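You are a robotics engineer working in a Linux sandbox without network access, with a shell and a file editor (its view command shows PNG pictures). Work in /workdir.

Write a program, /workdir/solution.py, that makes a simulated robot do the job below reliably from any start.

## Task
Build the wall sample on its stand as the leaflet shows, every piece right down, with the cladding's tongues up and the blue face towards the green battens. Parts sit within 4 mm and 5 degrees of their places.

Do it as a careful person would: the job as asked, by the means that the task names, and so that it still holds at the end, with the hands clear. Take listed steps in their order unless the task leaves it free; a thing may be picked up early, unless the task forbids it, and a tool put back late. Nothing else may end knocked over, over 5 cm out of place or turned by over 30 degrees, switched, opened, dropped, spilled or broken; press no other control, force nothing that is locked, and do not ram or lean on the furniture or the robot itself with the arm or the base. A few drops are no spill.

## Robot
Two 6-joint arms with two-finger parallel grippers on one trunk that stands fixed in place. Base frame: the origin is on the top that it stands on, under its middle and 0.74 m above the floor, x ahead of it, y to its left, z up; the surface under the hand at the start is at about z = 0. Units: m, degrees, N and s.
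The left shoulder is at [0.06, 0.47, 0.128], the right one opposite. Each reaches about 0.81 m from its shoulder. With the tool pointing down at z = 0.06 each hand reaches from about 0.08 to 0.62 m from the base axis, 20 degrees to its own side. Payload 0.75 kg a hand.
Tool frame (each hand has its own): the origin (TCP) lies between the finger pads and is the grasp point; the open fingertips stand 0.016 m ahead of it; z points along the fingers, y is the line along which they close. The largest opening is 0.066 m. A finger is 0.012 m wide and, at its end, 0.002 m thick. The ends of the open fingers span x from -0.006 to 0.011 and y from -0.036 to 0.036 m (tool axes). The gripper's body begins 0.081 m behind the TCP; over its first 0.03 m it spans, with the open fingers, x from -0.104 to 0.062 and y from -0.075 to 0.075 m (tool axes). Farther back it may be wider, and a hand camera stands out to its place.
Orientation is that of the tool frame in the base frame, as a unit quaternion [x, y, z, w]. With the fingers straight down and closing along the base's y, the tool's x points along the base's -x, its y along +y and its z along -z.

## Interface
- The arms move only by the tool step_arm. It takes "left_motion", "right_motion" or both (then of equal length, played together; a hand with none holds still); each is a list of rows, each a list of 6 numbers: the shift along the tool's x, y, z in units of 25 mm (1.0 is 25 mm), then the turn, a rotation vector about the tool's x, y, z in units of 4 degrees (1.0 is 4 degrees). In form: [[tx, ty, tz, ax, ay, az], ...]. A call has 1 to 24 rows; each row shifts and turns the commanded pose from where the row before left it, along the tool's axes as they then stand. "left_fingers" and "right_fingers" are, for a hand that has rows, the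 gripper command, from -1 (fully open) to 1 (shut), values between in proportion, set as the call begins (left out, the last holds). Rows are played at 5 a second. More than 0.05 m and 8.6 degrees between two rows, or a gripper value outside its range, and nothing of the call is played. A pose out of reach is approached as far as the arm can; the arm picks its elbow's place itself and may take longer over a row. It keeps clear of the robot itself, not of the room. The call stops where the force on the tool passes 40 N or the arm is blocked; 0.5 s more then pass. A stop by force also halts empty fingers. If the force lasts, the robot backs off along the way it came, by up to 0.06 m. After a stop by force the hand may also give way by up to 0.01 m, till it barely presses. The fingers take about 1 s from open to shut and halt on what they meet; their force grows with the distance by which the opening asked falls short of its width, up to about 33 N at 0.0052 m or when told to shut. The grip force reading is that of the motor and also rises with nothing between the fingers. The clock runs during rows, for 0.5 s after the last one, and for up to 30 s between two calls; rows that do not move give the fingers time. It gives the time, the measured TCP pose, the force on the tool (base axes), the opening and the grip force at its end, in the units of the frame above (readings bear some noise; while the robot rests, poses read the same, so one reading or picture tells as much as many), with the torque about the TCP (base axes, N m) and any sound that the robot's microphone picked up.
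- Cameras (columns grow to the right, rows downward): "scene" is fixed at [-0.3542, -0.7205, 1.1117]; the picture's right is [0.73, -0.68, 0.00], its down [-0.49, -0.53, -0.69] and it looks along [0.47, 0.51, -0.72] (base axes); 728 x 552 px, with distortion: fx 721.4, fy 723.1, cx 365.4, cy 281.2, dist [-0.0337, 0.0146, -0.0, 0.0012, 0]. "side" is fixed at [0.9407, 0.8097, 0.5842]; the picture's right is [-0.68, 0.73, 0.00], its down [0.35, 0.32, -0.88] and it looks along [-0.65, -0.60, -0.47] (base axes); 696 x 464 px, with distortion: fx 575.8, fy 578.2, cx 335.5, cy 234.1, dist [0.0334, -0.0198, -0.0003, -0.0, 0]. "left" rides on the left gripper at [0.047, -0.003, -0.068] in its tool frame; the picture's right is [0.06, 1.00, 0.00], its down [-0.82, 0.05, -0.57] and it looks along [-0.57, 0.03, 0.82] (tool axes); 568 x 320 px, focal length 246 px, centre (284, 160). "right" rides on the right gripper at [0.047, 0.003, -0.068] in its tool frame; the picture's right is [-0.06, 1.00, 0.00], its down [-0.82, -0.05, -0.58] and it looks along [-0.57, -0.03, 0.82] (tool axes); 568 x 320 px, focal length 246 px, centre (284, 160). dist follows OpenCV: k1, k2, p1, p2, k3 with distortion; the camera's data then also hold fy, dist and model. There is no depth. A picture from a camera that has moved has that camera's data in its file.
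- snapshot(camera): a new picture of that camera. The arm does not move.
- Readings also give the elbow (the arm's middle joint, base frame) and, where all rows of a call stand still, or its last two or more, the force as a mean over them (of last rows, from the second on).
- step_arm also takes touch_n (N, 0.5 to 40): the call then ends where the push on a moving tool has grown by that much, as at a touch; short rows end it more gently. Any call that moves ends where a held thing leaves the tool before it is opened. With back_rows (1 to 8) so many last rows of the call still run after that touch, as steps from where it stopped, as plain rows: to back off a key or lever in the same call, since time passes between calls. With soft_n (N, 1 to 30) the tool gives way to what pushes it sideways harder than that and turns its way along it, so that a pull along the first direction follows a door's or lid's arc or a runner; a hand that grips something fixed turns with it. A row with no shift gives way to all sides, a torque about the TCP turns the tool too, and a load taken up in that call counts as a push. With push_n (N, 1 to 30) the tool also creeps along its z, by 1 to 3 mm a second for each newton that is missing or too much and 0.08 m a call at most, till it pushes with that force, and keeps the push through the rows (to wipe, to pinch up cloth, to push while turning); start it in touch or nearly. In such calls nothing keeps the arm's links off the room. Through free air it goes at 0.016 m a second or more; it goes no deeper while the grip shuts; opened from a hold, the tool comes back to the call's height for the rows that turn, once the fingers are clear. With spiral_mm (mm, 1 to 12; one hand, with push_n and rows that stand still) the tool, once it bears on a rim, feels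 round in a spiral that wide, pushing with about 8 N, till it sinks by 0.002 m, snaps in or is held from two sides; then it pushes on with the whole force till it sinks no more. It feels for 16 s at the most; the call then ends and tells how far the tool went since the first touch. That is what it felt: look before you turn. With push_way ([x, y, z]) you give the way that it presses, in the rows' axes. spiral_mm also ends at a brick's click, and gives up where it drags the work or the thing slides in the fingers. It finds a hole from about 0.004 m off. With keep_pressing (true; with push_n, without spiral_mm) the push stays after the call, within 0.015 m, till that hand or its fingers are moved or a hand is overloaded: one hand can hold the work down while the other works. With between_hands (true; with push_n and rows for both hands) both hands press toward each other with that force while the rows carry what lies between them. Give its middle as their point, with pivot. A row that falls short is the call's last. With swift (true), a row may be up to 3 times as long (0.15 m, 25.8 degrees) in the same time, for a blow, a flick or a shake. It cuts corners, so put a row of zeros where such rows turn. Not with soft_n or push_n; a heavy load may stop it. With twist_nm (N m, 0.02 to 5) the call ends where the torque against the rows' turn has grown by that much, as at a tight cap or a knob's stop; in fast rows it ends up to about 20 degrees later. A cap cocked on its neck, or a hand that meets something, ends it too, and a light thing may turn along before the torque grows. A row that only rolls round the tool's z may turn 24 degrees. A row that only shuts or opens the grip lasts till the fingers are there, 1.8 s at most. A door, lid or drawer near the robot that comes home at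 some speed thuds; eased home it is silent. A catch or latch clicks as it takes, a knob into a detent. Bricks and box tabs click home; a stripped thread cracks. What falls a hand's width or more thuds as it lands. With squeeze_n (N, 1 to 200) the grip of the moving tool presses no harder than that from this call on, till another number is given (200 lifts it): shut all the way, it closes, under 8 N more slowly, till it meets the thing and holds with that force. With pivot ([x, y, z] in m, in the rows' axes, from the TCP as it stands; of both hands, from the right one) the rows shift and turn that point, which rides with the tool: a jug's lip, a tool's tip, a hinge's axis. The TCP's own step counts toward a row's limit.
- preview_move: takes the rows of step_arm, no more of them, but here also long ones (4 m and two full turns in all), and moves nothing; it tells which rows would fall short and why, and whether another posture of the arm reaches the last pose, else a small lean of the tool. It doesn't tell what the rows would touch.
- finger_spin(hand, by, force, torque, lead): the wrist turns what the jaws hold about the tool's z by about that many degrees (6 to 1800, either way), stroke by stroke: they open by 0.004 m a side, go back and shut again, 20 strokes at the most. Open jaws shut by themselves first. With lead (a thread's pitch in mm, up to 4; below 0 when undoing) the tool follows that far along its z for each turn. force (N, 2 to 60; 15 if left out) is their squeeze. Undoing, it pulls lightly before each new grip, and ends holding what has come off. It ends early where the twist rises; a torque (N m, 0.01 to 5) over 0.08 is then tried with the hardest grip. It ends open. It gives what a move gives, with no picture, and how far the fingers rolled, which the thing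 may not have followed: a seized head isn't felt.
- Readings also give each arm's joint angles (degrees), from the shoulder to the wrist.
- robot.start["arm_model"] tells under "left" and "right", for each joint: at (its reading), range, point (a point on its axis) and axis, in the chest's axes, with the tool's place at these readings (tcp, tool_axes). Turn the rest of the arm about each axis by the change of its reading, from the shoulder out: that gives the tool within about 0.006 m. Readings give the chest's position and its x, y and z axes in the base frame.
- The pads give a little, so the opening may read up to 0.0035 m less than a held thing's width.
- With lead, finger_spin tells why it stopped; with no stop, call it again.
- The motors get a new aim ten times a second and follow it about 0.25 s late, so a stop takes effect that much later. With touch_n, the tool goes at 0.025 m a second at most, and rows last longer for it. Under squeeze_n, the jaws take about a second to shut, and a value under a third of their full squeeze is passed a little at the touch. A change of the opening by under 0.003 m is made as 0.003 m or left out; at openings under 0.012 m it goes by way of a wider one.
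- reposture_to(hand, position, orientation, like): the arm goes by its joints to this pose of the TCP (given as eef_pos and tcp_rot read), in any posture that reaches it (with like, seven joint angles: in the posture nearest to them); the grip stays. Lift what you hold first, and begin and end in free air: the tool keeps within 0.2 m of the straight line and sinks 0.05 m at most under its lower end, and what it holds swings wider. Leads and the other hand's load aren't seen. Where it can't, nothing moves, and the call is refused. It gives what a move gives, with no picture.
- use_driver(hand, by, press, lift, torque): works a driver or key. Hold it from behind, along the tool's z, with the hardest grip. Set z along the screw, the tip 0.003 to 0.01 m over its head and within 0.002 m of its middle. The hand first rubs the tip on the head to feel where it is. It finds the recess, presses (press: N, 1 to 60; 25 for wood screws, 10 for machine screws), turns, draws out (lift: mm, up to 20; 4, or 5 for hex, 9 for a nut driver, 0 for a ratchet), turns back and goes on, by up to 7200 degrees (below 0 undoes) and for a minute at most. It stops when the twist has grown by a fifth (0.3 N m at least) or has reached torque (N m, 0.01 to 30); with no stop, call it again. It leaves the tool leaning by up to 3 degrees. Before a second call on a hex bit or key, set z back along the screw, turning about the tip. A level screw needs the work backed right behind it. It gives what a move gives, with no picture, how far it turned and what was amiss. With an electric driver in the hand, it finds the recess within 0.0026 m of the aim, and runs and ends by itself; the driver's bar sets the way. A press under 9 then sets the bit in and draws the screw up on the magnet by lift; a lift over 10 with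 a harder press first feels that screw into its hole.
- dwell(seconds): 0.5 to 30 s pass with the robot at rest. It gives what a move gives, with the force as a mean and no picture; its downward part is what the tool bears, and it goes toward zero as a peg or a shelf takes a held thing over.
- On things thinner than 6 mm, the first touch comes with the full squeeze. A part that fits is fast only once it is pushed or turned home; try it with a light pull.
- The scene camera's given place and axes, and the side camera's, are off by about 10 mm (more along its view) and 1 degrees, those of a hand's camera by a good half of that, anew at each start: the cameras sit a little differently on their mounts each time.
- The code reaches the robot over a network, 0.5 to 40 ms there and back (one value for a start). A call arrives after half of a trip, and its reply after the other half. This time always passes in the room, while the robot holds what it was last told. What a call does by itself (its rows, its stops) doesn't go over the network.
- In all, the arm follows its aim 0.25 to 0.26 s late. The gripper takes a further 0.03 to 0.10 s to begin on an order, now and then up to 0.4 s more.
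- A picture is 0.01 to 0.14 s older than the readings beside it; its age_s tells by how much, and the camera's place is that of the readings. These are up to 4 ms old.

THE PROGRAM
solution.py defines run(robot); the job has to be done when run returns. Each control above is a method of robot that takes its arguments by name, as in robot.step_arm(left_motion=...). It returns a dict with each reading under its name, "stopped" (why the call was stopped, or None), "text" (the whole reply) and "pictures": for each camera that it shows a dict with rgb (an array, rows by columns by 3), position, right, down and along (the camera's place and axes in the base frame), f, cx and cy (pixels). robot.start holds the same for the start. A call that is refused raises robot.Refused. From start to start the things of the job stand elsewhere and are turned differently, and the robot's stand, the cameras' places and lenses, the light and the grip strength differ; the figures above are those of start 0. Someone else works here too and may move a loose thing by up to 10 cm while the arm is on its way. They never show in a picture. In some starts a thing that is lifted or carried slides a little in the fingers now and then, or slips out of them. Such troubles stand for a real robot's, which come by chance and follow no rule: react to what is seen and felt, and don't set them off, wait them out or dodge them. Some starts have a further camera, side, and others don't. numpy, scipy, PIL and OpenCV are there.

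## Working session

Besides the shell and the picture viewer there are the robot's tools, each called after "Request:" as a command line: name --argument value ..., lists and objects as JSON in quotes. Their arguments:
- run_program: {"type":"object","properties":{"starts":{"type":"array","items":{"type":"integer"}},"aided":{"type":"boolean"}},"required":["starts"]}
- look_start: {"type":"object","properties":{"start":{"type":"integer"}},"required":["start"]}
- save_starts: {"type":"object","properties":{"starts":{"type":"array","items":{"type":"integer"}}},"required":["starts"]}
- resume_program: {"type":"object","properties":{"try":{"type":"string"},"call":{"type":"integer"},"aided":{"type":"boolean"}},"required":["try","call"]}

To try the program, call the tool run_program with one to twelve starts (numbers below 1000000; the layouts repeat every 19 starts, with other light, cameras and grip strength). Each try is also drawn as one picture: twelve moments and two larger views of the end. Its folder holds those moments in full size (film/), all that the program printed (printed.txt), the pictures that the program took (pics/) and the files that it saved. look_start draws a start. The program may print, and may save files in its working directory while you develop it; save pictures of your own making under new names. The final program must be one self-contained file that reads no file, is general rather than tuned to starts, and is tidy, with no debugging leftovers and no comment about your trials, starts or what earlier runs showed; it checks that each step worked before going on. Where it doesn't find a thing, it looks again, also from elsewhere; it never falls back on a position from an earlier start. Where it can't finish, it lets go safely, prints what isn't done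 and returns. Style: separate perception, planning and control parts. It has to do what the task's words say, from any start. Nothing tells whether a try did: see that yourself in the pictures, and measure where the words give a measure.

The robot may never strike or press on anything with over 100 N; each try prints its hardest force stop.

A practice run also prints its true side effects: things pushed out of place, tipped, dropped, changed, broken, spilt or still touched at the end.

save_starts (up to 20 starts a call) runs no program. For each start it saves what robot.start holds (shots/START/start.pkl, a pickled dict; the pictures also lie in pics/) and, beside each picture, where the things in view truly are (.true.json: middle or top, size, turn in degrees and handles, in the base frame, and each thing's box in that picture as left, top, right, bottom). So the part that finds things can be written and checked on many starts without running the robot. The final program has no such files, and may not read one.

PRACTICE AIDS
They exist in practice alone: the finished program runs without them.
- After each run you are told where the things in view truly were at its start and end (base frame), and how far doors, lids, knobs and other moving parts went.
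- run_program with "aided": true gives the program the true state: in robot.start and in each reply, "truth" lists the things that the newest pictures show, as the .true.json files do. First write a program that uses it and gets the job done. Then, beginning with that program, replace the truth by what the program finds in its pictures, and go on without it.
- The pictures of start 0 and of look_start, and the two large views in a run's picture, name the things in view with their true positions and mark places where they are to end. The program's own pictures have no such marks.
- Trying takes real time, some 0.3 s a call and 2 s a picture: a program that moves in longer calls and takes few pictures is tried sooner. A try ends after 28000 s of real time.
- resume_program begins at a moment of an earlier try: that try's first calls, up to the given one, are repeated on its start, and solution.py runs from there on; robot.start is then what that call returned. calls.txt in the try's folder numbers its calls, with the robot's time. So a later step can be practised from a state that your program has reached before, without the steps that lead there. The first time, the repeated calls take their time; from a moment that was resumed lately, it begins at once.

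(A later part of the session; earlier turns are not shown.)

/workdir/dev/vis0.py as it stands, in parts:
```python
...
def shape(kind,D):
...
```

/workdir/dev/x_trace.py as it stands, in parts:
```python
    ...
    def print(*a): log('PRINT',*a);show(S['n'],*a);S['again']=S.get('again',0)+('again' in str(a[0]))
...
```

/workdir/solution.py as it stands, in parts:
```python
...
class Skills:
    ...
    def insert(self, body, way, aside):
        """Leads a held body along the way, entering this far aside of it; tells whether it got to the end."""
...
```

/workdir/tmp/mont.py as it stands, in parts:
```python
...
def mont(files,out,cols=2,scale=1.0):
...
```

Request:
run_program --starts '[157,181,182,183,184,185,186,187,188,189,190,191]'

```text
start 157: the program ran to its end; ended at 1401 s after 1022 calls; force stops 0; side effects: none; picture: runs/033_start157/film.png
truly, at the start (base frame, m): sample stand middle [0.232, 0.126, 0.079], turned -71.0 degrees; plasterboard piece middle [0.285, 0.37, 0.066], turned -90.0 degrees; strand board piece middle [0.285, 0.42, 0.085], turned -90.0 degrees; fibre board piece middle [0.285, 0.31, 0.092], turned -90.0 degrees; treated batten middle [0.32, 0.581, 0.079], turned -38.0 degrees; tenoned stud middle [0.423, 0.157, 0.074], turned 177.0 degrees; treated batten middle [0.505, 0.443, 0.079], turned -16.0 degrees; tenoned stud middle [0.417, -0.023, 0.074], turned 93.0 degrees; insulation block middle [0.516, -0.186, 0.06], turned -86.0 degrees; top plate middle [0.186, -0.285, 0.015], turned -152.0 degrees; cladding board middle [0.225, -0.053, 0.023], turned -90.0 degrees; cladding board middle [0.321, -0.098, 0.023], turned -86.0 degrees; cladding board middle [0.192, -0.143, 0.023], turned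 -85.0 degrees; leaflet middle [0.612, 0.161, 0.133], turned -104.0 degrees
truly, at the end (base frame, m): sample stand middle [0.232, 0.126, 0.079], turned -71.0 degrees; plasterboard piece middle [0.205, 0.205, 0.072], turned -71.0 degrees; strand board piece middle [0.211, 0.187, 0.091], turned -71.0 degrees; fibre board piece middle [0.239, 0.108, 0.098], turned -71.0 degrees; treated batten middle [0.206, 0.067, 0.091], turned -71.0 degrees; tenoned stud middle [0.174, 0.131, 0.138], turned 109.0 degrees; treated batten middle [0.29, 0.097, 0.091], turned -71.0 degrees; tenoned stud middle [0.274, 0.167, 0.138], turned 109.0 degrees; insulation block middle [0.224, 0.149, 0.124], turned 109.0 degrees; top plate middle [0.225, 0.149, 0.199], turned -71.0 degrees; cladding board middle [0.257, 0.056, 0.057], turned 109.0 degrees; cladding board middle [0.257, 0.056, 0.097], turned 109.0 degrees; cladding board middle [0.257, 0.057, 0.137], turned 109.0 degrees
Trying the strand board again: the left arm stopped: stopped in row 7 (left hand): the held thing left the tool; the commanded pose is now the measured one.
The wall sample is built.

start 181: the program ran to its end; ended at 1237 s after 922 calls; force stops 0; side effects: none; picture: runs/033_start181/film.png
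truly, at the start (base frame, m): sample stand middle [0.275, 0.048, 0.079], turned -83.0 degrees; plasterboard piece middle [0.285, 0.27, 0.066], turned -90.0 degrees; strand board piece middle [0.285, 0.33, 0.085], turned -90.0 degrees; fibre board piece middle [0.285, 0.21, 0.092], turned -90.0 degrees; treated batten middle [0.24, 0.395, 0.085], turned -90.0 degrees; tenoned stud middle [0.494, 0.116, 0.074], turned -148.0 degrees; treated batten middle [0.456, 0.23, 0.079], turned 156.0 degrees; tenoned stud middle [0.48, -0.033, 0.074], turned -29.0 degrees; insulation block middle [0.357, -0.388, 0.06], turned -106.0 degrees; top plate middle [0.208, -0.429, 0.015], turned -178.0 degrees; cladding board middle [0.26, -0.157, 0.023], turned 72.0 degrees; cladding board middle [0.488, -0.185, 0.023], turned -97.0 degrees; cladding board middle [0.176, -0.288, 0.023], turned 77.0 degrees; leaflet middle [0.655, 0.077, 0.133], turned -89.0 degrees
truly, at the end (base frame, m): sample stand middle [0.275, 0.048, 0.079], turned -83.0 degrees; plasterboard piece middle [0.265, 0.13, 0.072], turned -83.0 degrees; strand board piece middle [0.267, 0.112, 0.091], turned 97.0 degrees; fibre board piece middle [0.278, 0.028, 0.098], turned -83.0 degrees; treated batten middle [0.326, 0.006, 0.091], turned 97.0 degrees; tenoned stud middle [0.219, 0.064, 0.138], turned 97.0 degrees; treated batten middle [0.237, -0.005, 0.091], turned 98.0 degrees; tenoned stud middle [0.325, 0.078, 0.138], turned -83.0 degrees; insulation block middle [0.272, 0.071, 0.124], turned -83.0 degrees; top plate middle [0.272, 0.072, 0.199], turned 97.0 degrees; cladding board middle [0.285, -0.026, 0.097], turned -83.0 degrees; cladding board middle [0.285, -0.026, 0.057], turned -83.0 degrees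; cladding board middle [0.285, -0.026, 0.137], turned -83.0 degrees
The wall sample is built.

start 182: the program ran to its end; ended at 1394 s after 972 calls; force stops 0; side effects: none; picture: runs/033_start182/film.png
truly, at the start (base frame, m): sample stand middle [0.195, -0.086, 0.079], turned -100.0 degrees; plasterboard piece middle [0.285, 0.17, 0.066], turned -90.0 degrees; strand board piece middle [0.285, 0.23, 0.085], turned -90.0 degrees; fibre board piece middle [0.285, 0.11, 0.092], turned -90.0 degrees; treated batten middle [0.222, 0.402, 0.079], turned -146.0 degrees; tenoned stud middle [0.611, -0.263, 0.074], turned -138.0 degrees; treated batten middle [0.457, 0.348, 0.079], turned -64.0 degrees; tenoned stud middle [0.452, 0.078, 0.074], turned -168.0 degrees; insulation block middle [0.286, -0.587, 0.06], turned 77.0 degrees; top plate middle [0.272, -0.374, 0.015], turned 180.0 degrees; cladding board middle [0.237, -0.246, 0.023], turned -86.0 degrees; cladding board middle [0.024, -0.285, 0.023], turned -2.0 degrees; cladding board middle [0.402, -0.291, 0.023], turned 133.0 degrees; leaflet middle [0.644, 0.039, 0.133], turned -95.0 degrees
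truly, at the end (base frame, m): sample stand middle [0.195, -0.086, 0.079], turned -100.0 degrees; plasterboard piece middle [0.21, -0.005, 0.072], turned -100.0 degrees; strand board piece middle [0.206, -0.022, 0.091], turned -100.0 degrees; fibre board piece middle [0.191, -0.106, 0.098], turned -100.0 degrees; treated batten middle [0.142, -0.125, 0.091], turned 79.0 degrees; tenoned stud middle [0.252, -0.072, 0.138], turned -100.0 degrees; treated batten middle [0.231, -0.141, 0.091], turned -100.0 degrees; tenoned stud middle [0.146, -0.053, 0.138], turned 80.0 degrees; insulation block middle [0.199, -0.063, 0.124], turned 80.0 degrees; top plate middle [0.199, -0.063, 0.199], turned 80.0 degrees; cladding board middle [0.182, -0.159, 0.097], turned 80.0 degrees; cladding board middle [0.181, -0.159, 0.137], turned -100.0 degrees; cladding board middle [0.181, -0.159, 0.057], turned -100.0 degrees
Trying the fibre board again: it is not where it was.
The wall sample is built.

start 183: the program ran to its end; ended at 1276 s after 918 calls; force stops 0; side effects: none; picture: runs/033_start183/film.png
truly, at the start (base frame, m): sample stand middle [0.251, 0.161, 0.079], turned -94.0 degrees; plasterboard piece middle [0.285, 0.37, 0.066], turned -90.0 degrees; strand board piece middle [0.285, 0.42, 0.085], turned -90.0 degrees; fibre board piece middle [0.285, 0.31, 0.092], turned -90.0 degrees; treated batten middle [0.22, 0.583, 0.079], turned -37.0 degrees; tenoned stud middle [0.479, -0.057, 0.074], turned 63.0 degrees; treated batten middle [0.47, 0.486, 0.079], turned -21.0 degrees; tenoned stud middle [0.406, -0.168, 0.074], turned -89.0 degrees; insulation block middle [0.31, -0.251, 0.06], turned 60.0 degrees; top plate middle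 [0.148, -0.208, 0.015], turned -108.0 degrees; cladding board middle [0.433, 0.094, 0.023], turned 32.0 degrees; cladding board middle [0.502, -0.254, 0.023], turned -170.0 degrees; cladding board middle [0.256, -0.054, 0.023], turned -9.0 degrees
truly, at the end (base frame, m): sample stand middle [0.251, 0.16, 0.079], turned -94.0 degrees; plasterboard piece middle [0.257, 0.243, 0.072], turned 86.0 degrees; strand board piece middle [0.255, 0.225, 0.091], turned -94.0 degrees; fibre board piece middle [0.25, 0.141, 0.098], turned -94.0 degrees; treated batten middle [0.293, 0.11, 0.091], turned 86.0 degrees; tenoned stud middle [0.199, 0.188, 0.138], turned -94.0 degrees; treated batten middle [0.203, 0.116, 0.091], turned -94.0 degrees; tenoned stud middle [0.306, 0.181, 0.138], turned -94.0 degrees; insulation block middle [0.252, 0.185, 0.124], turned -94.0 degrees; top plate middle [0.253, 0.184, 0.199], turned -94.0 degrees; cladding board middle [0.247, 0.086, 0.057], turned -94.0 degrees; cladding board middle [0.247, 0.086, 0.137], turned -94.0 degrees; cladding board middle [0.247, 0.086, 0.097], turned -94.0 degrees
The wall sample is built.

start 184: the program ran to its end; ended at 1469 s after 1003 calls; force stops 0; side effects: none; picture: runs/033_start184/film.png
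truly, at the start (base frame, m): sample stand middle [0.314, -0.078, 0.079], turned -90.0 degrees; plasterboard piece middle [0.285, 0.17, 0.066], turned -90.0 degrees; strand board piece middle [0.285, 0.23, 0.085], turned -90.0 degrees; fibre board piece middle [0.285, 0.11, 0.092], turned -90.0 degrees; treated batten middle [0.093, 0.346, 0.079], turned -13.0 degrees; tenoned stud middle [0.486, 0.071, 0.074], turned -6.0 degrees; treated batten middle [0.33, 0.379, 0.079], turned -166.0 degrees; tenoned stud middle [0.237, -0.369, 0.029], turned 80.0 degrees; insulation block middle [0.448, -0.463, 0.06], turned 169.0 degrees; top plate middle [0.393, -0.345, 0.015], turned -63.0 degrees; cladding board middle [0.171, -0.319, 0.023], turned 130.0 degrees; cladding board middle [0.118, -0.116, 0.023], turned 180.0 degrees; cladding board middle [0.42, -0.569, 0.023], turned 97.0 degrees; leaflet middle [0.655, -0.079, 0.133], turned -90.0 degrees
truly, at the end (base frame, m): sample stand middle [0.314, -0.078, 0.079], turned -90.0 degrees; plasterboard piece middle [0.313, 0.004, 0.072], turned 90.0 degrees; strand board piece middle [0.314, -0.014, 0.091], turned 90.0 degrees; fibre board piece middle [0.314, -0.098, 0.098], turned -90.0 degrees; treated batten middle [0.36, -0.125, 0.091], turned -90.0 degrees; tenoned stud middle [0.26, -0.055, 0.138], turned -89.0 degrees; treated batten middle [0.269, -0.126, 0.091], turned 91.0 degrees; tenoned stud middle [0.367, -0.054, 0.138], turned 91.0 degrees; insulation block middle [0.313, -0.052, 0.124], turned -89.0 degrees; top plate middle [0.314, -0.054, 0.199], turned 91.0 degrees; cladding board middle [0.315, -0.152, 0.097], turned -90.0 degrees; cladding board middle [0.315, -0.152, 0.137], turned -89.0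 degrees; cladding board middle [0.315, -0.152, 0.057], turned 90.0 degrees
Trying the stud again: the right arm stopped: stopped in row 9 (right hand): the held thing left the tool; the commanded pose is now the measured one.
The wall sample is built.

start 185: the program ran to its end; ended at 1456 s after 1050 calls; force stops 0; side effects: none; picture: runs/033_start185/film.png
truly, at the start (base frame, m): sample stand middle [0.189, 0.074, 0.079], turned -4.0 degrees; plasterboard piece middle [0.285, 0.27, 0.066], turned -90.0 degrees; strand board piece middle [0.285, 0.33, 0.085], turned -90.0 degrees; fibre board piece middle [0.285, 0.21, 0.092], turned -90.0 degrees; treated batten middle [0.007, 0.339, 0.079], turned 120.0 degrees; tenoned stud middle [0.362, -0.043, 0.074], turned -171.0 degrees; treated batten middle [0.33, 0.395, 0.085], turned -90.0 degrees; tenoned stud middle [0.506, -0.365, 0.074], turned -99.0 degrees; insulation block middle [0.465, -0.175, 0.06], turned 1.0 degrees; top plate middle [0.29, -0.461, 0.015], turned -129.0 degrees; cladding board middle [0.234, -0.121, 0.023], turned -72.0 degrees; cladding board middle [0.322, -0.286, 0.023], turned -167.0 degrees; cladding board middle [0.025, -0.207, 0.023], turned 5.0 degrees; leaflet middle [0.641, 0.089, 0.133], turned -88.0 degrees
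truly, at the end (base frame, m): sample stand middle [0.189, 0.074, 0.079], turned -4.0 degrees; plasterboard piece middle [0.107, 0.08, 0.072], turned -4.0 degrees; strand board piece middle [0.125, 0.079, 0.091], turned 176.0 degrees; fibre board piece middle [0.209, 0.073, 0.098], turned -4.0 degrees; treated batten middle [0.24, 0.116, 0.091], turned -4.0 degrees; tenoned stud middle [0.162, 0.022, 0.138], turned 176.0 degrees; treated batten middle [0.234, 0.026, 0.091], turned 177.0 degrees; tenoned stud middle [0.169, 0.129, 0.138], turned -4.0 degrees; insulation block middle [0.166, 0.076, 0.124], turned -4.0 degrees; top plate middle [0.166, 0.076, 0.199], turned 176.0 degrees; cladding board middle [0.264, 0.07, 0.097], turned -4.0 degrees; cladding board middle [0.264, 0.07, 0.057], turned -4.0 degrees; cladding board middle [0.264, 0.069, 0.137], turned -4.0 degrees
The wall sample is built.

start 186: the program ran to its end; ended at 1796 s after 1242 calls; force stops 0; side effects: none; picture: runs/033_start186/film.png
truly, at the start (base frame, m): sample stand middle [0.287, 0.142, 0.079], turned 91.0 degrees; plasterboard piece middle [0.285, 0.37, 0.066], turned -90.0 degrees; strand board piece middle [0.285, 0.42, 0.085], turned -90.0 degrees; fibre board piece middle [0.285, 0.31, 0.092], turned -90.0 degrees; treated batten middle [0.193, 0.581, 0.079], turned -104.0 degrees; tenoned stud middle [0.387, -0.127, 0.074], turned 80.0 degrees; treated batten middle [0.434, 0.475, 0.079], turned 77.0 degrees; tenoned stud middle [0.475, -0.153, 0.074], turned 56.0 degrees; insulation block middle [0.4, -0.355, 0.06], turned 1.0 degrees; top plate middle [0.079, -0.275, 0.015], turned -10.0 degrees; cladding board middle [0.216, -0.261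, 0.023], turned 41.0 degrees; cladding board middle [0.172, -0.036, 0.023], turned -90.0 degrees; cladding board middle [0.164, -0.096, 0.023], turned -103.0 degrees; leaflet middle [0.623, 0.246, 0.133], turned -78.0 degrees
truly, at the end (base frame, m): sample stand middle [0.287, 0.142, 0.079], turned 91.0 degrees; plasterboard piece middle [0.288, 0.06, 0.072], turned 91.0 degrees; strand board piece middle [0.288, 0.078, 0.091], turned -89.0 degrees; fibre board piece middle [0.287, 0.162, 0.098], turned 91.0 degrees; treated batten middle [0.241, 0.189, 0.091], turned 91.0 degrees; tenoned stud middle [0.341, 0.119, 0.138], turned 91.0 degrees; treated batten middle [0.331, 0.19, 0.091], turned 91.0 degrees; tenoned stud middle [0.234, 0.118, 0.138], turned 90.0 degrees; insulation block middle [0.288, 0.119, 0.124], turned -89.0 degrees; top plate middle [0.287, 0.118, 0.199], turned -89.0 degrees; cladding board middle [0.287, 0.216, 0.137], turned 91.0 degrees; cladding board middle [0.286, 0.217, 0.057], turned 91.0 degrees; cladding board middle [0.287, 0.217, 0.097], turned -89.0 degrees
Trying the strand board again: it is not where it was.
Trying the cladding board again: it is not where it was.
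The wall sample is built.

start 187: the program ran to its end; ended at 1268 s after 910 calls; force stops 0; side effects: none; picture: runs/033_start187/film.png
truly, at the start (base frame, m): sample stand middle [0.196, -0.022, 0.079], turned -76.0 degrees; plasterboard piece middle [0.285, 0.22, 0.066], turned -90.0 degrees; strand board piece middle [0.285, 0.28, 0.085], turned -90.0 degrees; fibre board piece middle [0.285, 0.16, 0.092], turned -90.0 degrees; treated batten middle [0.175, 0.327, 0.079], turned 4.0 degrees; tenoned stud middle [0.105, -0.272, 0.074], turned 51.0 degrees; treated batten middle [0.42, 0.33, 0.079], turned -19.0 degrees; tenoned stud middle [0.473, -0.072, 0.074], turned 9.0 degrees; insulation block middle [0.304, -0.319, 0.06], turned -82.0 degrees; top plate middle [0.279, -0.455, 0.015], turned 147.0 degrees; cladding board middle [0.249, -0.195, 0.023], turned -97.0 degrees; cladding board middle [0.24, -0.251, 0.023], turned -96.0 degrees; cladding board middle [0.411, -0.271, 0.023], turned -167.0 degrees; leaflet middle [0.651, -0.159, 0.133], turned -91.0 degrees
truly, at the end (base frame, m): sample stand middle [0.196, -0.022, 0.079], turned -76.0 degrees; plasterboard piece middle [0.177, 0.058, 0.072], turned -76.0 degrees; strand board piece middle [0.181, 0.04, 0.091], turned -76.0 degrees; fibre board piece middle [0.201, -0.042, 0.098], turned -76.0 degrees; treated batten middle [0.251, -0.057, 0.091], turned 104.0 degrees; tenoned stud middle [0.242, 0.014, 0.138], turned -76.0 degrees; treated batten middle [0.164, -0.079, 0.091], turned 104.0 degrees; tenoned stud middle [0.138, -0.012, 0.138], turned 104.0 degrees; insulation block middle [0.19, 0.001, 0.124], turned 104.0 degrees; top plate middle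 [0.19, 0.0, 0.199], turned -76.0 degrees; cladding board middle [0.214, -0.094, 0.057], turned 104.0 degrees; cladding board middle [0.215, -0.094, 0.097], turned 104.0 degrees; cladding board middle [0.215, -0.094, 0.137], turned 104.0 degrees
The wall sample is built.

start 188: the program ran to its end; ended at 1388 s after 983 calls; force stops 0; side effects: none; picture: runs/033_start188/film.png
truly, at the start (base frame, m): sample stand middle [0.328, 0.149, 0.079], turned -157.0 degrees; plasterboard piece middle [0.285, 0.37, 0.066], turned -90.0 degrees; strand board piece middle [0.285, 0.42, 0.085], turned -90.0 degrees; fibre board piece middle [0.285, 0.31, 0.092], turned -90.0 degrees; treated batten middle [0.307, 0.624, 0.079], turned 68.0 degrees; tenoned stud middle [0.375, -0.063, 0.074], turned 83.0 degrees; treated batten middle [0.485, 0.522, 0.079], turned 19.0 degrees; tenoned stud middle [0.086, -0.168, 0.074], turned 111.0 degrees; insulation block middle [0.371, -0.275, 0.06], turned -47.0 degrees; top plate middle [0.192, -0.293, 0.015], turned 135.0 degrees; cladding board middle [0.501, -0.153, 0.023], turned 180.0 degrees; cladding board middle [0.154, -0.077, 0.023], turned -68.0 degrees; cladding board middle [0.341, -0.163, 0.023], turned -72.0 degrees
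truly, at the end (base frame, m): sample stand middle [0.328, 0.149, 0.079], turned -157.0 degrees; plasterboard piece middle [0.404, 0.181, 0.072], turned -157.0 degrees; strand board piece middle [0.387, 0.174, 0.091], turned 23.0 degrees; fibre board piece middle [0.31, 0.141, 0.098], turned -157.0 degrees; treated batten middle [0.267, 0.171, 0.091], turned -157.0 degrees; tenoned stud middle [0.329, 0.208, 0.138], turned -157.0 degrees; treated batten middle [0.302, 0.089, 0.091], turned 23.0 degrees; tenoned stud middle [0.371, 0.109, 0.138], turned 24.0 degrees; insulation block middle [0.348, 0.158, 0.124], turned -157.0 degrees; top plate middle [0.35, 0.158, 0.199], turned -157.0 degrees; cladding board middle [0.26, 0.119, 0.097], turned 23.0 degrees; cladding board middle [0.259, 0.119, 0.057], turned 23.0 degrees; cladding board middle [0.26, 0.12, 0.137], turned 23.0 degrees
Trying the strand board again: it is not where it was.
The wall sample is built.

start 189: the program ran to its end; ended at 1295 s after 973 calls; force stops 0; side effects: none; picture: runs/033_start189/film.png
truly, at the start (base frame, m): sample stand middle [0.214, -0.058, 0.079], turned -7.0 degrees; plasterboard piece middle [0.285, 0.17, 0.066], turned -90.0 degrees; strand board piece middle [0.285, 0.23, 0.085], turned -90.0 degrees; fibre board piece middle [0.285, 0.11, 0.092], turned -90.0 degrees; treated batten middle [0.108, 0.323, 0.079], turned -104.0 degrees; tenoned stud middle [0.255, -0.23, 0.074], turned 90.0 degrees; treated batten middle [0.46, 0.286, 0.079], turned -119.0 degrees; tenoned stud middle [0.235, -0.409, 0.074], turned -176.0 degrees; insulation block middle [0.334, -0.421, 0.06], turned 112.0 degrees; top plate middle [0.23, -0.59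, 0.015], turned -29.0 degrees; cladding board middle [0.479, -0.295, 0.023], turned -8.0 degrees; cladding board middle [0.416, -0.005, 0.023], turned 177.0 degrees; cladding board middle [0.357, -0.332, 0.023], turned 78.0 degrees; leaflet middle [0.659, -0.027, 0.133], turned -91.0 degrees
truly, at the end (base frame, m): sample stand middle [0.214, -0.058, 0.079], turned -7.0 degrees; plasterboard piece middle [0.132, -0.048, 0.072], turned 173.0 degrees; strand board piece middle [0.15, -0.05, 0.091], turned 173.0 degrees; fibre board piece middle [0.234, -0.06, 0.098], turned -7.0 degrees; treated batten middle [0.267, -0.019, 0.091], turned -7.0 degrees; tenoned stud middle [0.184, -0.108, 0.138], turned 173.0 degrees; treated batten middle [0.256, -0.108, 0.091], turned -7.0 degrees; tenoned stud middle [0.197, -0.002, 0.138], turned -6.0 degrees; insulation block middle [0.19, -0.055, 0.124], turned 174.0 degrees; top plate middle [0.19, -0.056, 0.199], turned -6.0 degrees; cladding board middle [0.288, -0.066, 0.057], turned -7.0 degrees; cladding board middle [0.289, -0.067, 0.097], turned 173.0 degrees; cladding board middle [0.288, -0.066, 0.137], turned -7.0 degrees
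The wall sample is built.

start 190: the simulator could not run this start; take another

start 191: the program ran to its end; ended at 1507 s after 1079 calls; force stops 0; side effects: none; picture: runs/033_start191/film.png
truly, at the start (base frame, m): sample stand middle [0.208, -0.045, 0.079], turned 87.0 degrees; plasterboard piece middle [0.285, 0.17, 0.066], turned -90.0 degrees; strand board piece middle [0.285, 0.23, 0.085], turned -90.0 degrees; fibre board piece middle [0.285, 0.11, 0.092], turned -90.0 degrees; treated batten middle [0.105, 0.263, 0.019], turned -5.0 degrees; tenoned stud middle [0.388, -0.015, 0.074], turned -126.0 degrees; treated batten middle [0.314, 0.434, 0.079], turned -127.0 degrees; tenoned stud middle [0.448, -0.207, 0.074], turned -57.0 degrees; insulation block middle [0.484, -0.487, 0.06], turned 119.0 degrees; top plate middle [0.331, -0.417, 0.015], turned 171.0 degrees; cladding board middle [0.141, -0.233, 0.023], turned 88.0 degrees; cladding board middle [0.32, -0.229, 0.023], turned -107.0 degrees; cladding board middle [0.215, -0.467, 0.023], turned 177.0 degrees; leaflet middle [0.641, -0.088, 0.133], turned -89.0 degrees
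truly, at the end (base frame, m): sample stand middle [0.208, -0.045, 0.079], turned 87.0 degrees; plasterboard piece middle [0.203, -0.127, 0.072], turned 87.0 degrees; strand board piece middle [0.205, -0.109, 0.091], turned -93.0 degrees; fibre board piece middle [0.209, -0.024, 0.098], turned 87.0 degrees; treated batten middle [0.167, 0.006, 0.091], turned 87.0 degrees; tenoned stud middle [0.154, -0.065, 0.138], turned -94.0 degrees; treated batten middle [0.256, 0.0, 0.091], turned -93.0 degrees; tenoned stud middle [0.261, -0.072, 0.138], turned -93.0 degrees; insulation block middle [0.207, -0.066, 0.124], turned -94.0 degrees; top plate middle [0.207, -0.068, 0.199], turned -94.0 degrees; cladding board middle [0.213, 0.03, 0.097], turned 87.0 degrees; cladding board middle [0.213, 0.03, 0.057], turned -93.0 degrees; cladding board middle [0.213, 0.03, 0.137], turned 87.0 degrees
The wall sample is built.
```

```bash
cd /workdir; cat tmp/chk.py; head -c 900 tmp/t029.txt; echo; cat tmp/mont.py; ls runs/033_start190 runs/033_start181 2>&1
```

```text
import sys,numpy as np
# rows: start: stand x y yaw | pl st fi ba stud ba stud in plate cl cl cl  (x y z yaw each, mm)
names='plaster strand fibre batten stud batten stud insul plate clad clad clad'.split()
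P={'plaster':[(-82.4,0,72)],'strand':[(-64.5,0,91)],'fibre':[(20,0,98)],'batten':[(47.5,44.7,91),(47.5,-44.7,91)],
   'stud':[(-24,53.5,138),(-24,-53.5,138)],'insul':[(-24,0,124)],'plate':[(-24,0,199)],'clad':[(74.2,0,z) for z in (57,97,137)]}
for line in open(sys.argv[1]):
    if not line.strip(): continue
    s,rest=line.split(':');parts=[list(map(float,p.split())) for p in rest.split(';')]
    sx,sy,yaw=parts[0];c,n=np.cos(np.radians(yaw)),np.sin(np.radians(yaw))
    used=set();worst=(0,'');wa=0;wz=0
    for name,(x,y,z,a) in zip(names,parts[1:]):
        l=np.array([c*(x-sx)+n*(y-sy),-n*(x-sx)+c*(y-sy),z])
        d=[np.linalg.norm(l-p) for p in P[name]];i=int(np.argmin(d));used.add((name,i))
        m=360 if name=='fibre' else 180
        wa=max(wa,abs((a-yaw+m/2)%m-m/2));worst=max(worst,(round(d[i],1),name));wz=max(wz,abs(z-P[name][i][2]))
    print(s,'places filled',len(used),'worst mm',worst,'worst z',wz,'worst yaw',wa)
154: 270 134 168; 351 117 72 -12; 333 121 91 -12; 250 138 98 168; 214 100 91 168; 304 182 138 168; 233 188 91 168; 282 77 138 168; 295 130 124 168; 294 130 199 -12; 197 149 57 -12; 197 150 97 -12; 197 149 137 168
155: 242 25 -93; 247 108 72 -93; 246 90 91 87; 241 5 98 -93; 285 -25 91 87; 297 46 138 87; 195 -20 91 -93; 190 52 138 -93; 244 48 124 -93; 243 50 199 -93; 238 -49 57 87; 239 -49 137 -93; 239 -49 97 -93
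170: 214 -58 -7; 132 -48 72 173; 150 -50 91 173; 234 -60 98 -7; 267 -18 91 -7; 184 -108 138 173; 256 -108 91 -6; 197 -2 138 -7; 191 -55 124 173; 191 -55 199 -7; 288 -66 57 -7; 289 -66 97 173; 289 -66 137 -7
175: 234 -78 -105; 255 2 72 75; 251 -16 91 75; 228 -98 98 -105; 178 -112 91 -105; 188 -41 138 75; 265 -136 91 -105; 291 -69 138 75; 239 -56 124 -105; 239 -56 199 75; 214 -150 57 75; 215 -150 137 -105; 214 -150 97 -105
180: 253 17 -81; 240 98 72 -81; 243 80 91 99; 257 -3 98 -81;
import sys,cv2,numpy as np
def mont(files,out,cols=2,scale=1.0):
    ims=[cv2.imread(f) if isinstance(f,str) else f for f in files]
    h=max(i.shape[0] for i in ims);w=max(i.shape[1] for i in ims)
    rows=(len(ims)+cols-1)//cols
    M=np.zeros((rows*h,cols*w,3),np.uint8)
    for k,i in enumerate(ims):
        M[k//cols*h:k//cols*h+i.shape[0],k%cols*w:k%cols*w+i.shape[1]]=i
    if scale!=1: M=cv2.resize(M,None,fx=scale,fy=scale,interpolation=cv2.INTER_CUBIC if scale>1 else cv2.INTER_AREA)
    cv2.imwrite(out,M)
if __name__=='__main__':
    mont(sys.argv[4:],sys.argv[1],int(sys.argv[2]),float(sys.argv[3]))
ls: cannot access 'runs/033_start190': No such file or directory
runs/033_start181:
calls.txt
film
film.png
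pics
printed.txt
solution.py
```

```bash
cd /workdir; cat > tmp/t033.txt <<'E'
157: 232 126 -71; 205 205 72 -71; 211 187 91 -71; 239 108 98 -71; 206 67 91 -71; 174 131 138 109; 290 97 91 -71; 274 167 138 109; 224 149 124 109; 225 149 199 -71; 257 56 57 109; 257 56 97 109; 257 57 137 109
181: 275 48 -83; 265 130 72 -83; 267 112 91 97; 278 28 98 -83; 326 6 91 97; 219 64 138 97; 237 -5 91 98; 325 78 138 -83; 272 71 124 -83; 272 72 199 97; 285 -26 97 -83; 285 -26 57 -83; 285 -26 137 -83
182: 195 -86 -100; 210 -5 72 -100; 206 -22 91 -100; 191 -106 98 -100; 142 -125 91 79; 252 -72 138 -100; 231 -141 91 -100; 146 -53 138 80; 199 -63 124 80; 199 -63 199 80; 182 -159 97 80; 181 -159 137 -100; 181 -159 57 -100
183: 251 160 -94; 257 243 72 86; 255 225 91 -94; 250 141 98 -94; 293 110 91 86; 199 188 138 -94; 203 116 91 -94; 306 181 138 -94; 252 185 124 -94; 253 184 199 -94; 247 86 57 -94; 247 86 137 -94; 247 86 97 -94
184: 314 -78 -90; 313 4 72 90; 314 -14 91 90; 314 -98 98 -90; 360 -125 91 -90; 260 -55 138 -89; 269 -126 91 91; 367 -54 138 91; 313 -52 124 -89; 314 -54 199 91; 315 -152 97 -90; 315 -152 137 -89; 315 -152 57 90
185: 189 74 -4; 107 80 72 -4; 125 79 91 176; 209 73 98 -4; 240 116 91 -4; 162 22 138 176; 234 26 91 177; 169 129 138 -4; 166 76 124 -4; 166 76 199 176; 264 70 97 -4; 264 70 57 -4; 264 69 137 -4
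186: 287 142 91; 288 60 72 91; 288 78 91 -89; 287 162 98 91; 241 189 91 91; 341 119 138 91; 331 190 91 91; 234 118 138 90; 288 119 124 -89; 287 118 199 -89; 287 216 137 91; 286 217 57 91; 287 217 97 -89
187: 196 -22 -76; 177 58 72 -76; 181 40 91 -76; 201 -42 98 -76; 251 -57 91 104; 242 14 138 -76; 164 -79 91 104; 138 -12 138 104; 190 1 124 104; 190 0 199 -76; 214 -94 57 104; 215 -94 97 104; 215 -94 137 104
188: 328 149 -157; 404 181 72 -157; 387 174 91 23; 310 141 98 -157; 267 171 91 -157; 329 208 138 -157; 302 89 91 23; 371 109 138 24; 348 158 124 -157; 350 158 199 -157; 260 119 97 23; 259 119 57 23; 260 120 137 23
189: 214 -58 -7; 132 -48 72 173; 150 -50 91 173; 234 -60 98 -7; 267 -19 91 -7; 184 -108 138 173; 256 -108 91 -7; 197 -2 138 -6; 190 -55 124 174; 190 -56 199 -6; 288 -66 57 -7; 289 -67 97 173; 288 -66 137 -7
191: 208 -45 87; 203 -127 72 87; 205 -109 91 -93; 209 -24 98 87; 167 6 91 87; 154 -65 138 -94; 256 0 91 -93; 261 -72 138 -93; 207 -66 124 -94; 207 -68 199 -94; 213 30 97 87; 213 30 57 -93; 213 30 137 87
E
python3 tmp/chk.py tmp/t033.txt; python3 - <<'E'
import cv2,glob,sys,numpy as np
sys.path.insert(0,'tmp')
from mont import mont
S=[157,181,182,183,184,185,186,187,188,189,191]
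ims=[]
for s in S:
    f=sorted(glob.glob(f'runs/033_start{s}/film/*.png'))[-1];i=cv2.imread(f);print(s,i.shape,f)
    h,w=i.shape[:2];c=cv2.resize(i[int(.22*h):int(.68*h),int(.22*w):int(.68*w)],(480,380),interpolation=cv2.INTER_CUBIC)
    cv2.putText(c,str(s),(8,26),0,.9,(0,255,255),2);ims.append(c)
mont(ims,'tmp/end033.png',4)
E
for s in 157 181 182 183 184 185 186 187 188 189 191; do cmp runs/033_start$s/solution.py solution.py; done; md5sum solution.py
```

```text
157 places filled 12 worst mm (np.float64(1.4), 'clad') worst z 0 worst yaw 0
181 places filled 12 worst mm (np.float64(1.3), 'stud') worst z 0 worst yaw 1.0
182 places filled 12 worst mm (np.float64(1.1), 'clad') worst z 0 worst yaw 1.0
183 places filled 12 worst mm (np.float64(1.3), 'insul') worst z 0 worst yaw 0
184 places filled 12 worst mm (np.float64(2.2), 'insul') worst z 0 worst yaw 1.0
185 places filled 12 worst mm (np.float64(1.5), 'clad') worst z 0 worst yaw 1.0
186 places filled 12 worst mm (np.float64(1.5), 'clad') worst z 0 worst yaw 1.0
187 places filled 12 worst mm (np.float64(1.3), 'plate') worst z 0 worst yaw 0
188 places filled 12 worst mm (np.float64(2.1), 'insul') worst z 0 worst yaw 1.0
189 places filled 12 worst mm (np.float64(1.4), 'clad') worst z 0 worst yaw 1.0
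191 places filled 12 worst mm (np.float64(3.0), 'insul') worst z 0 worst yaw 1.0
157 (400, 640, 3) runs/033_start157/film/11_1401s.png
181 (400, 640, 3) runs/033_start181/film/11_1237s.png
182 (400, 640, 3) runs/033_start182/film/11_1394s.png
183 (400, 640, 3) runs/033_start183/film/11_1276s.png
184 (400, 640, 3) runs/033_start184/film/11_1469s.png
185 (400, 640, 3) runs/033_start185/film/11_1456s.png
186 (400, 640, 3) runs/033_start186/film/11_1796s.png
187 (400, 640, 3) runs/033_start187/film/11_1268s.png
188 (400, 640, 3) runs/033_start188/film/11_1388s.png
189 (400, 640, 3) runs/033_start189/film/11_1295s.png
191 (400, 640, 3) runs/033_start191/film/11_1507s.png
eea1d1c342256b7efdca730701d13f91  solution.py
```

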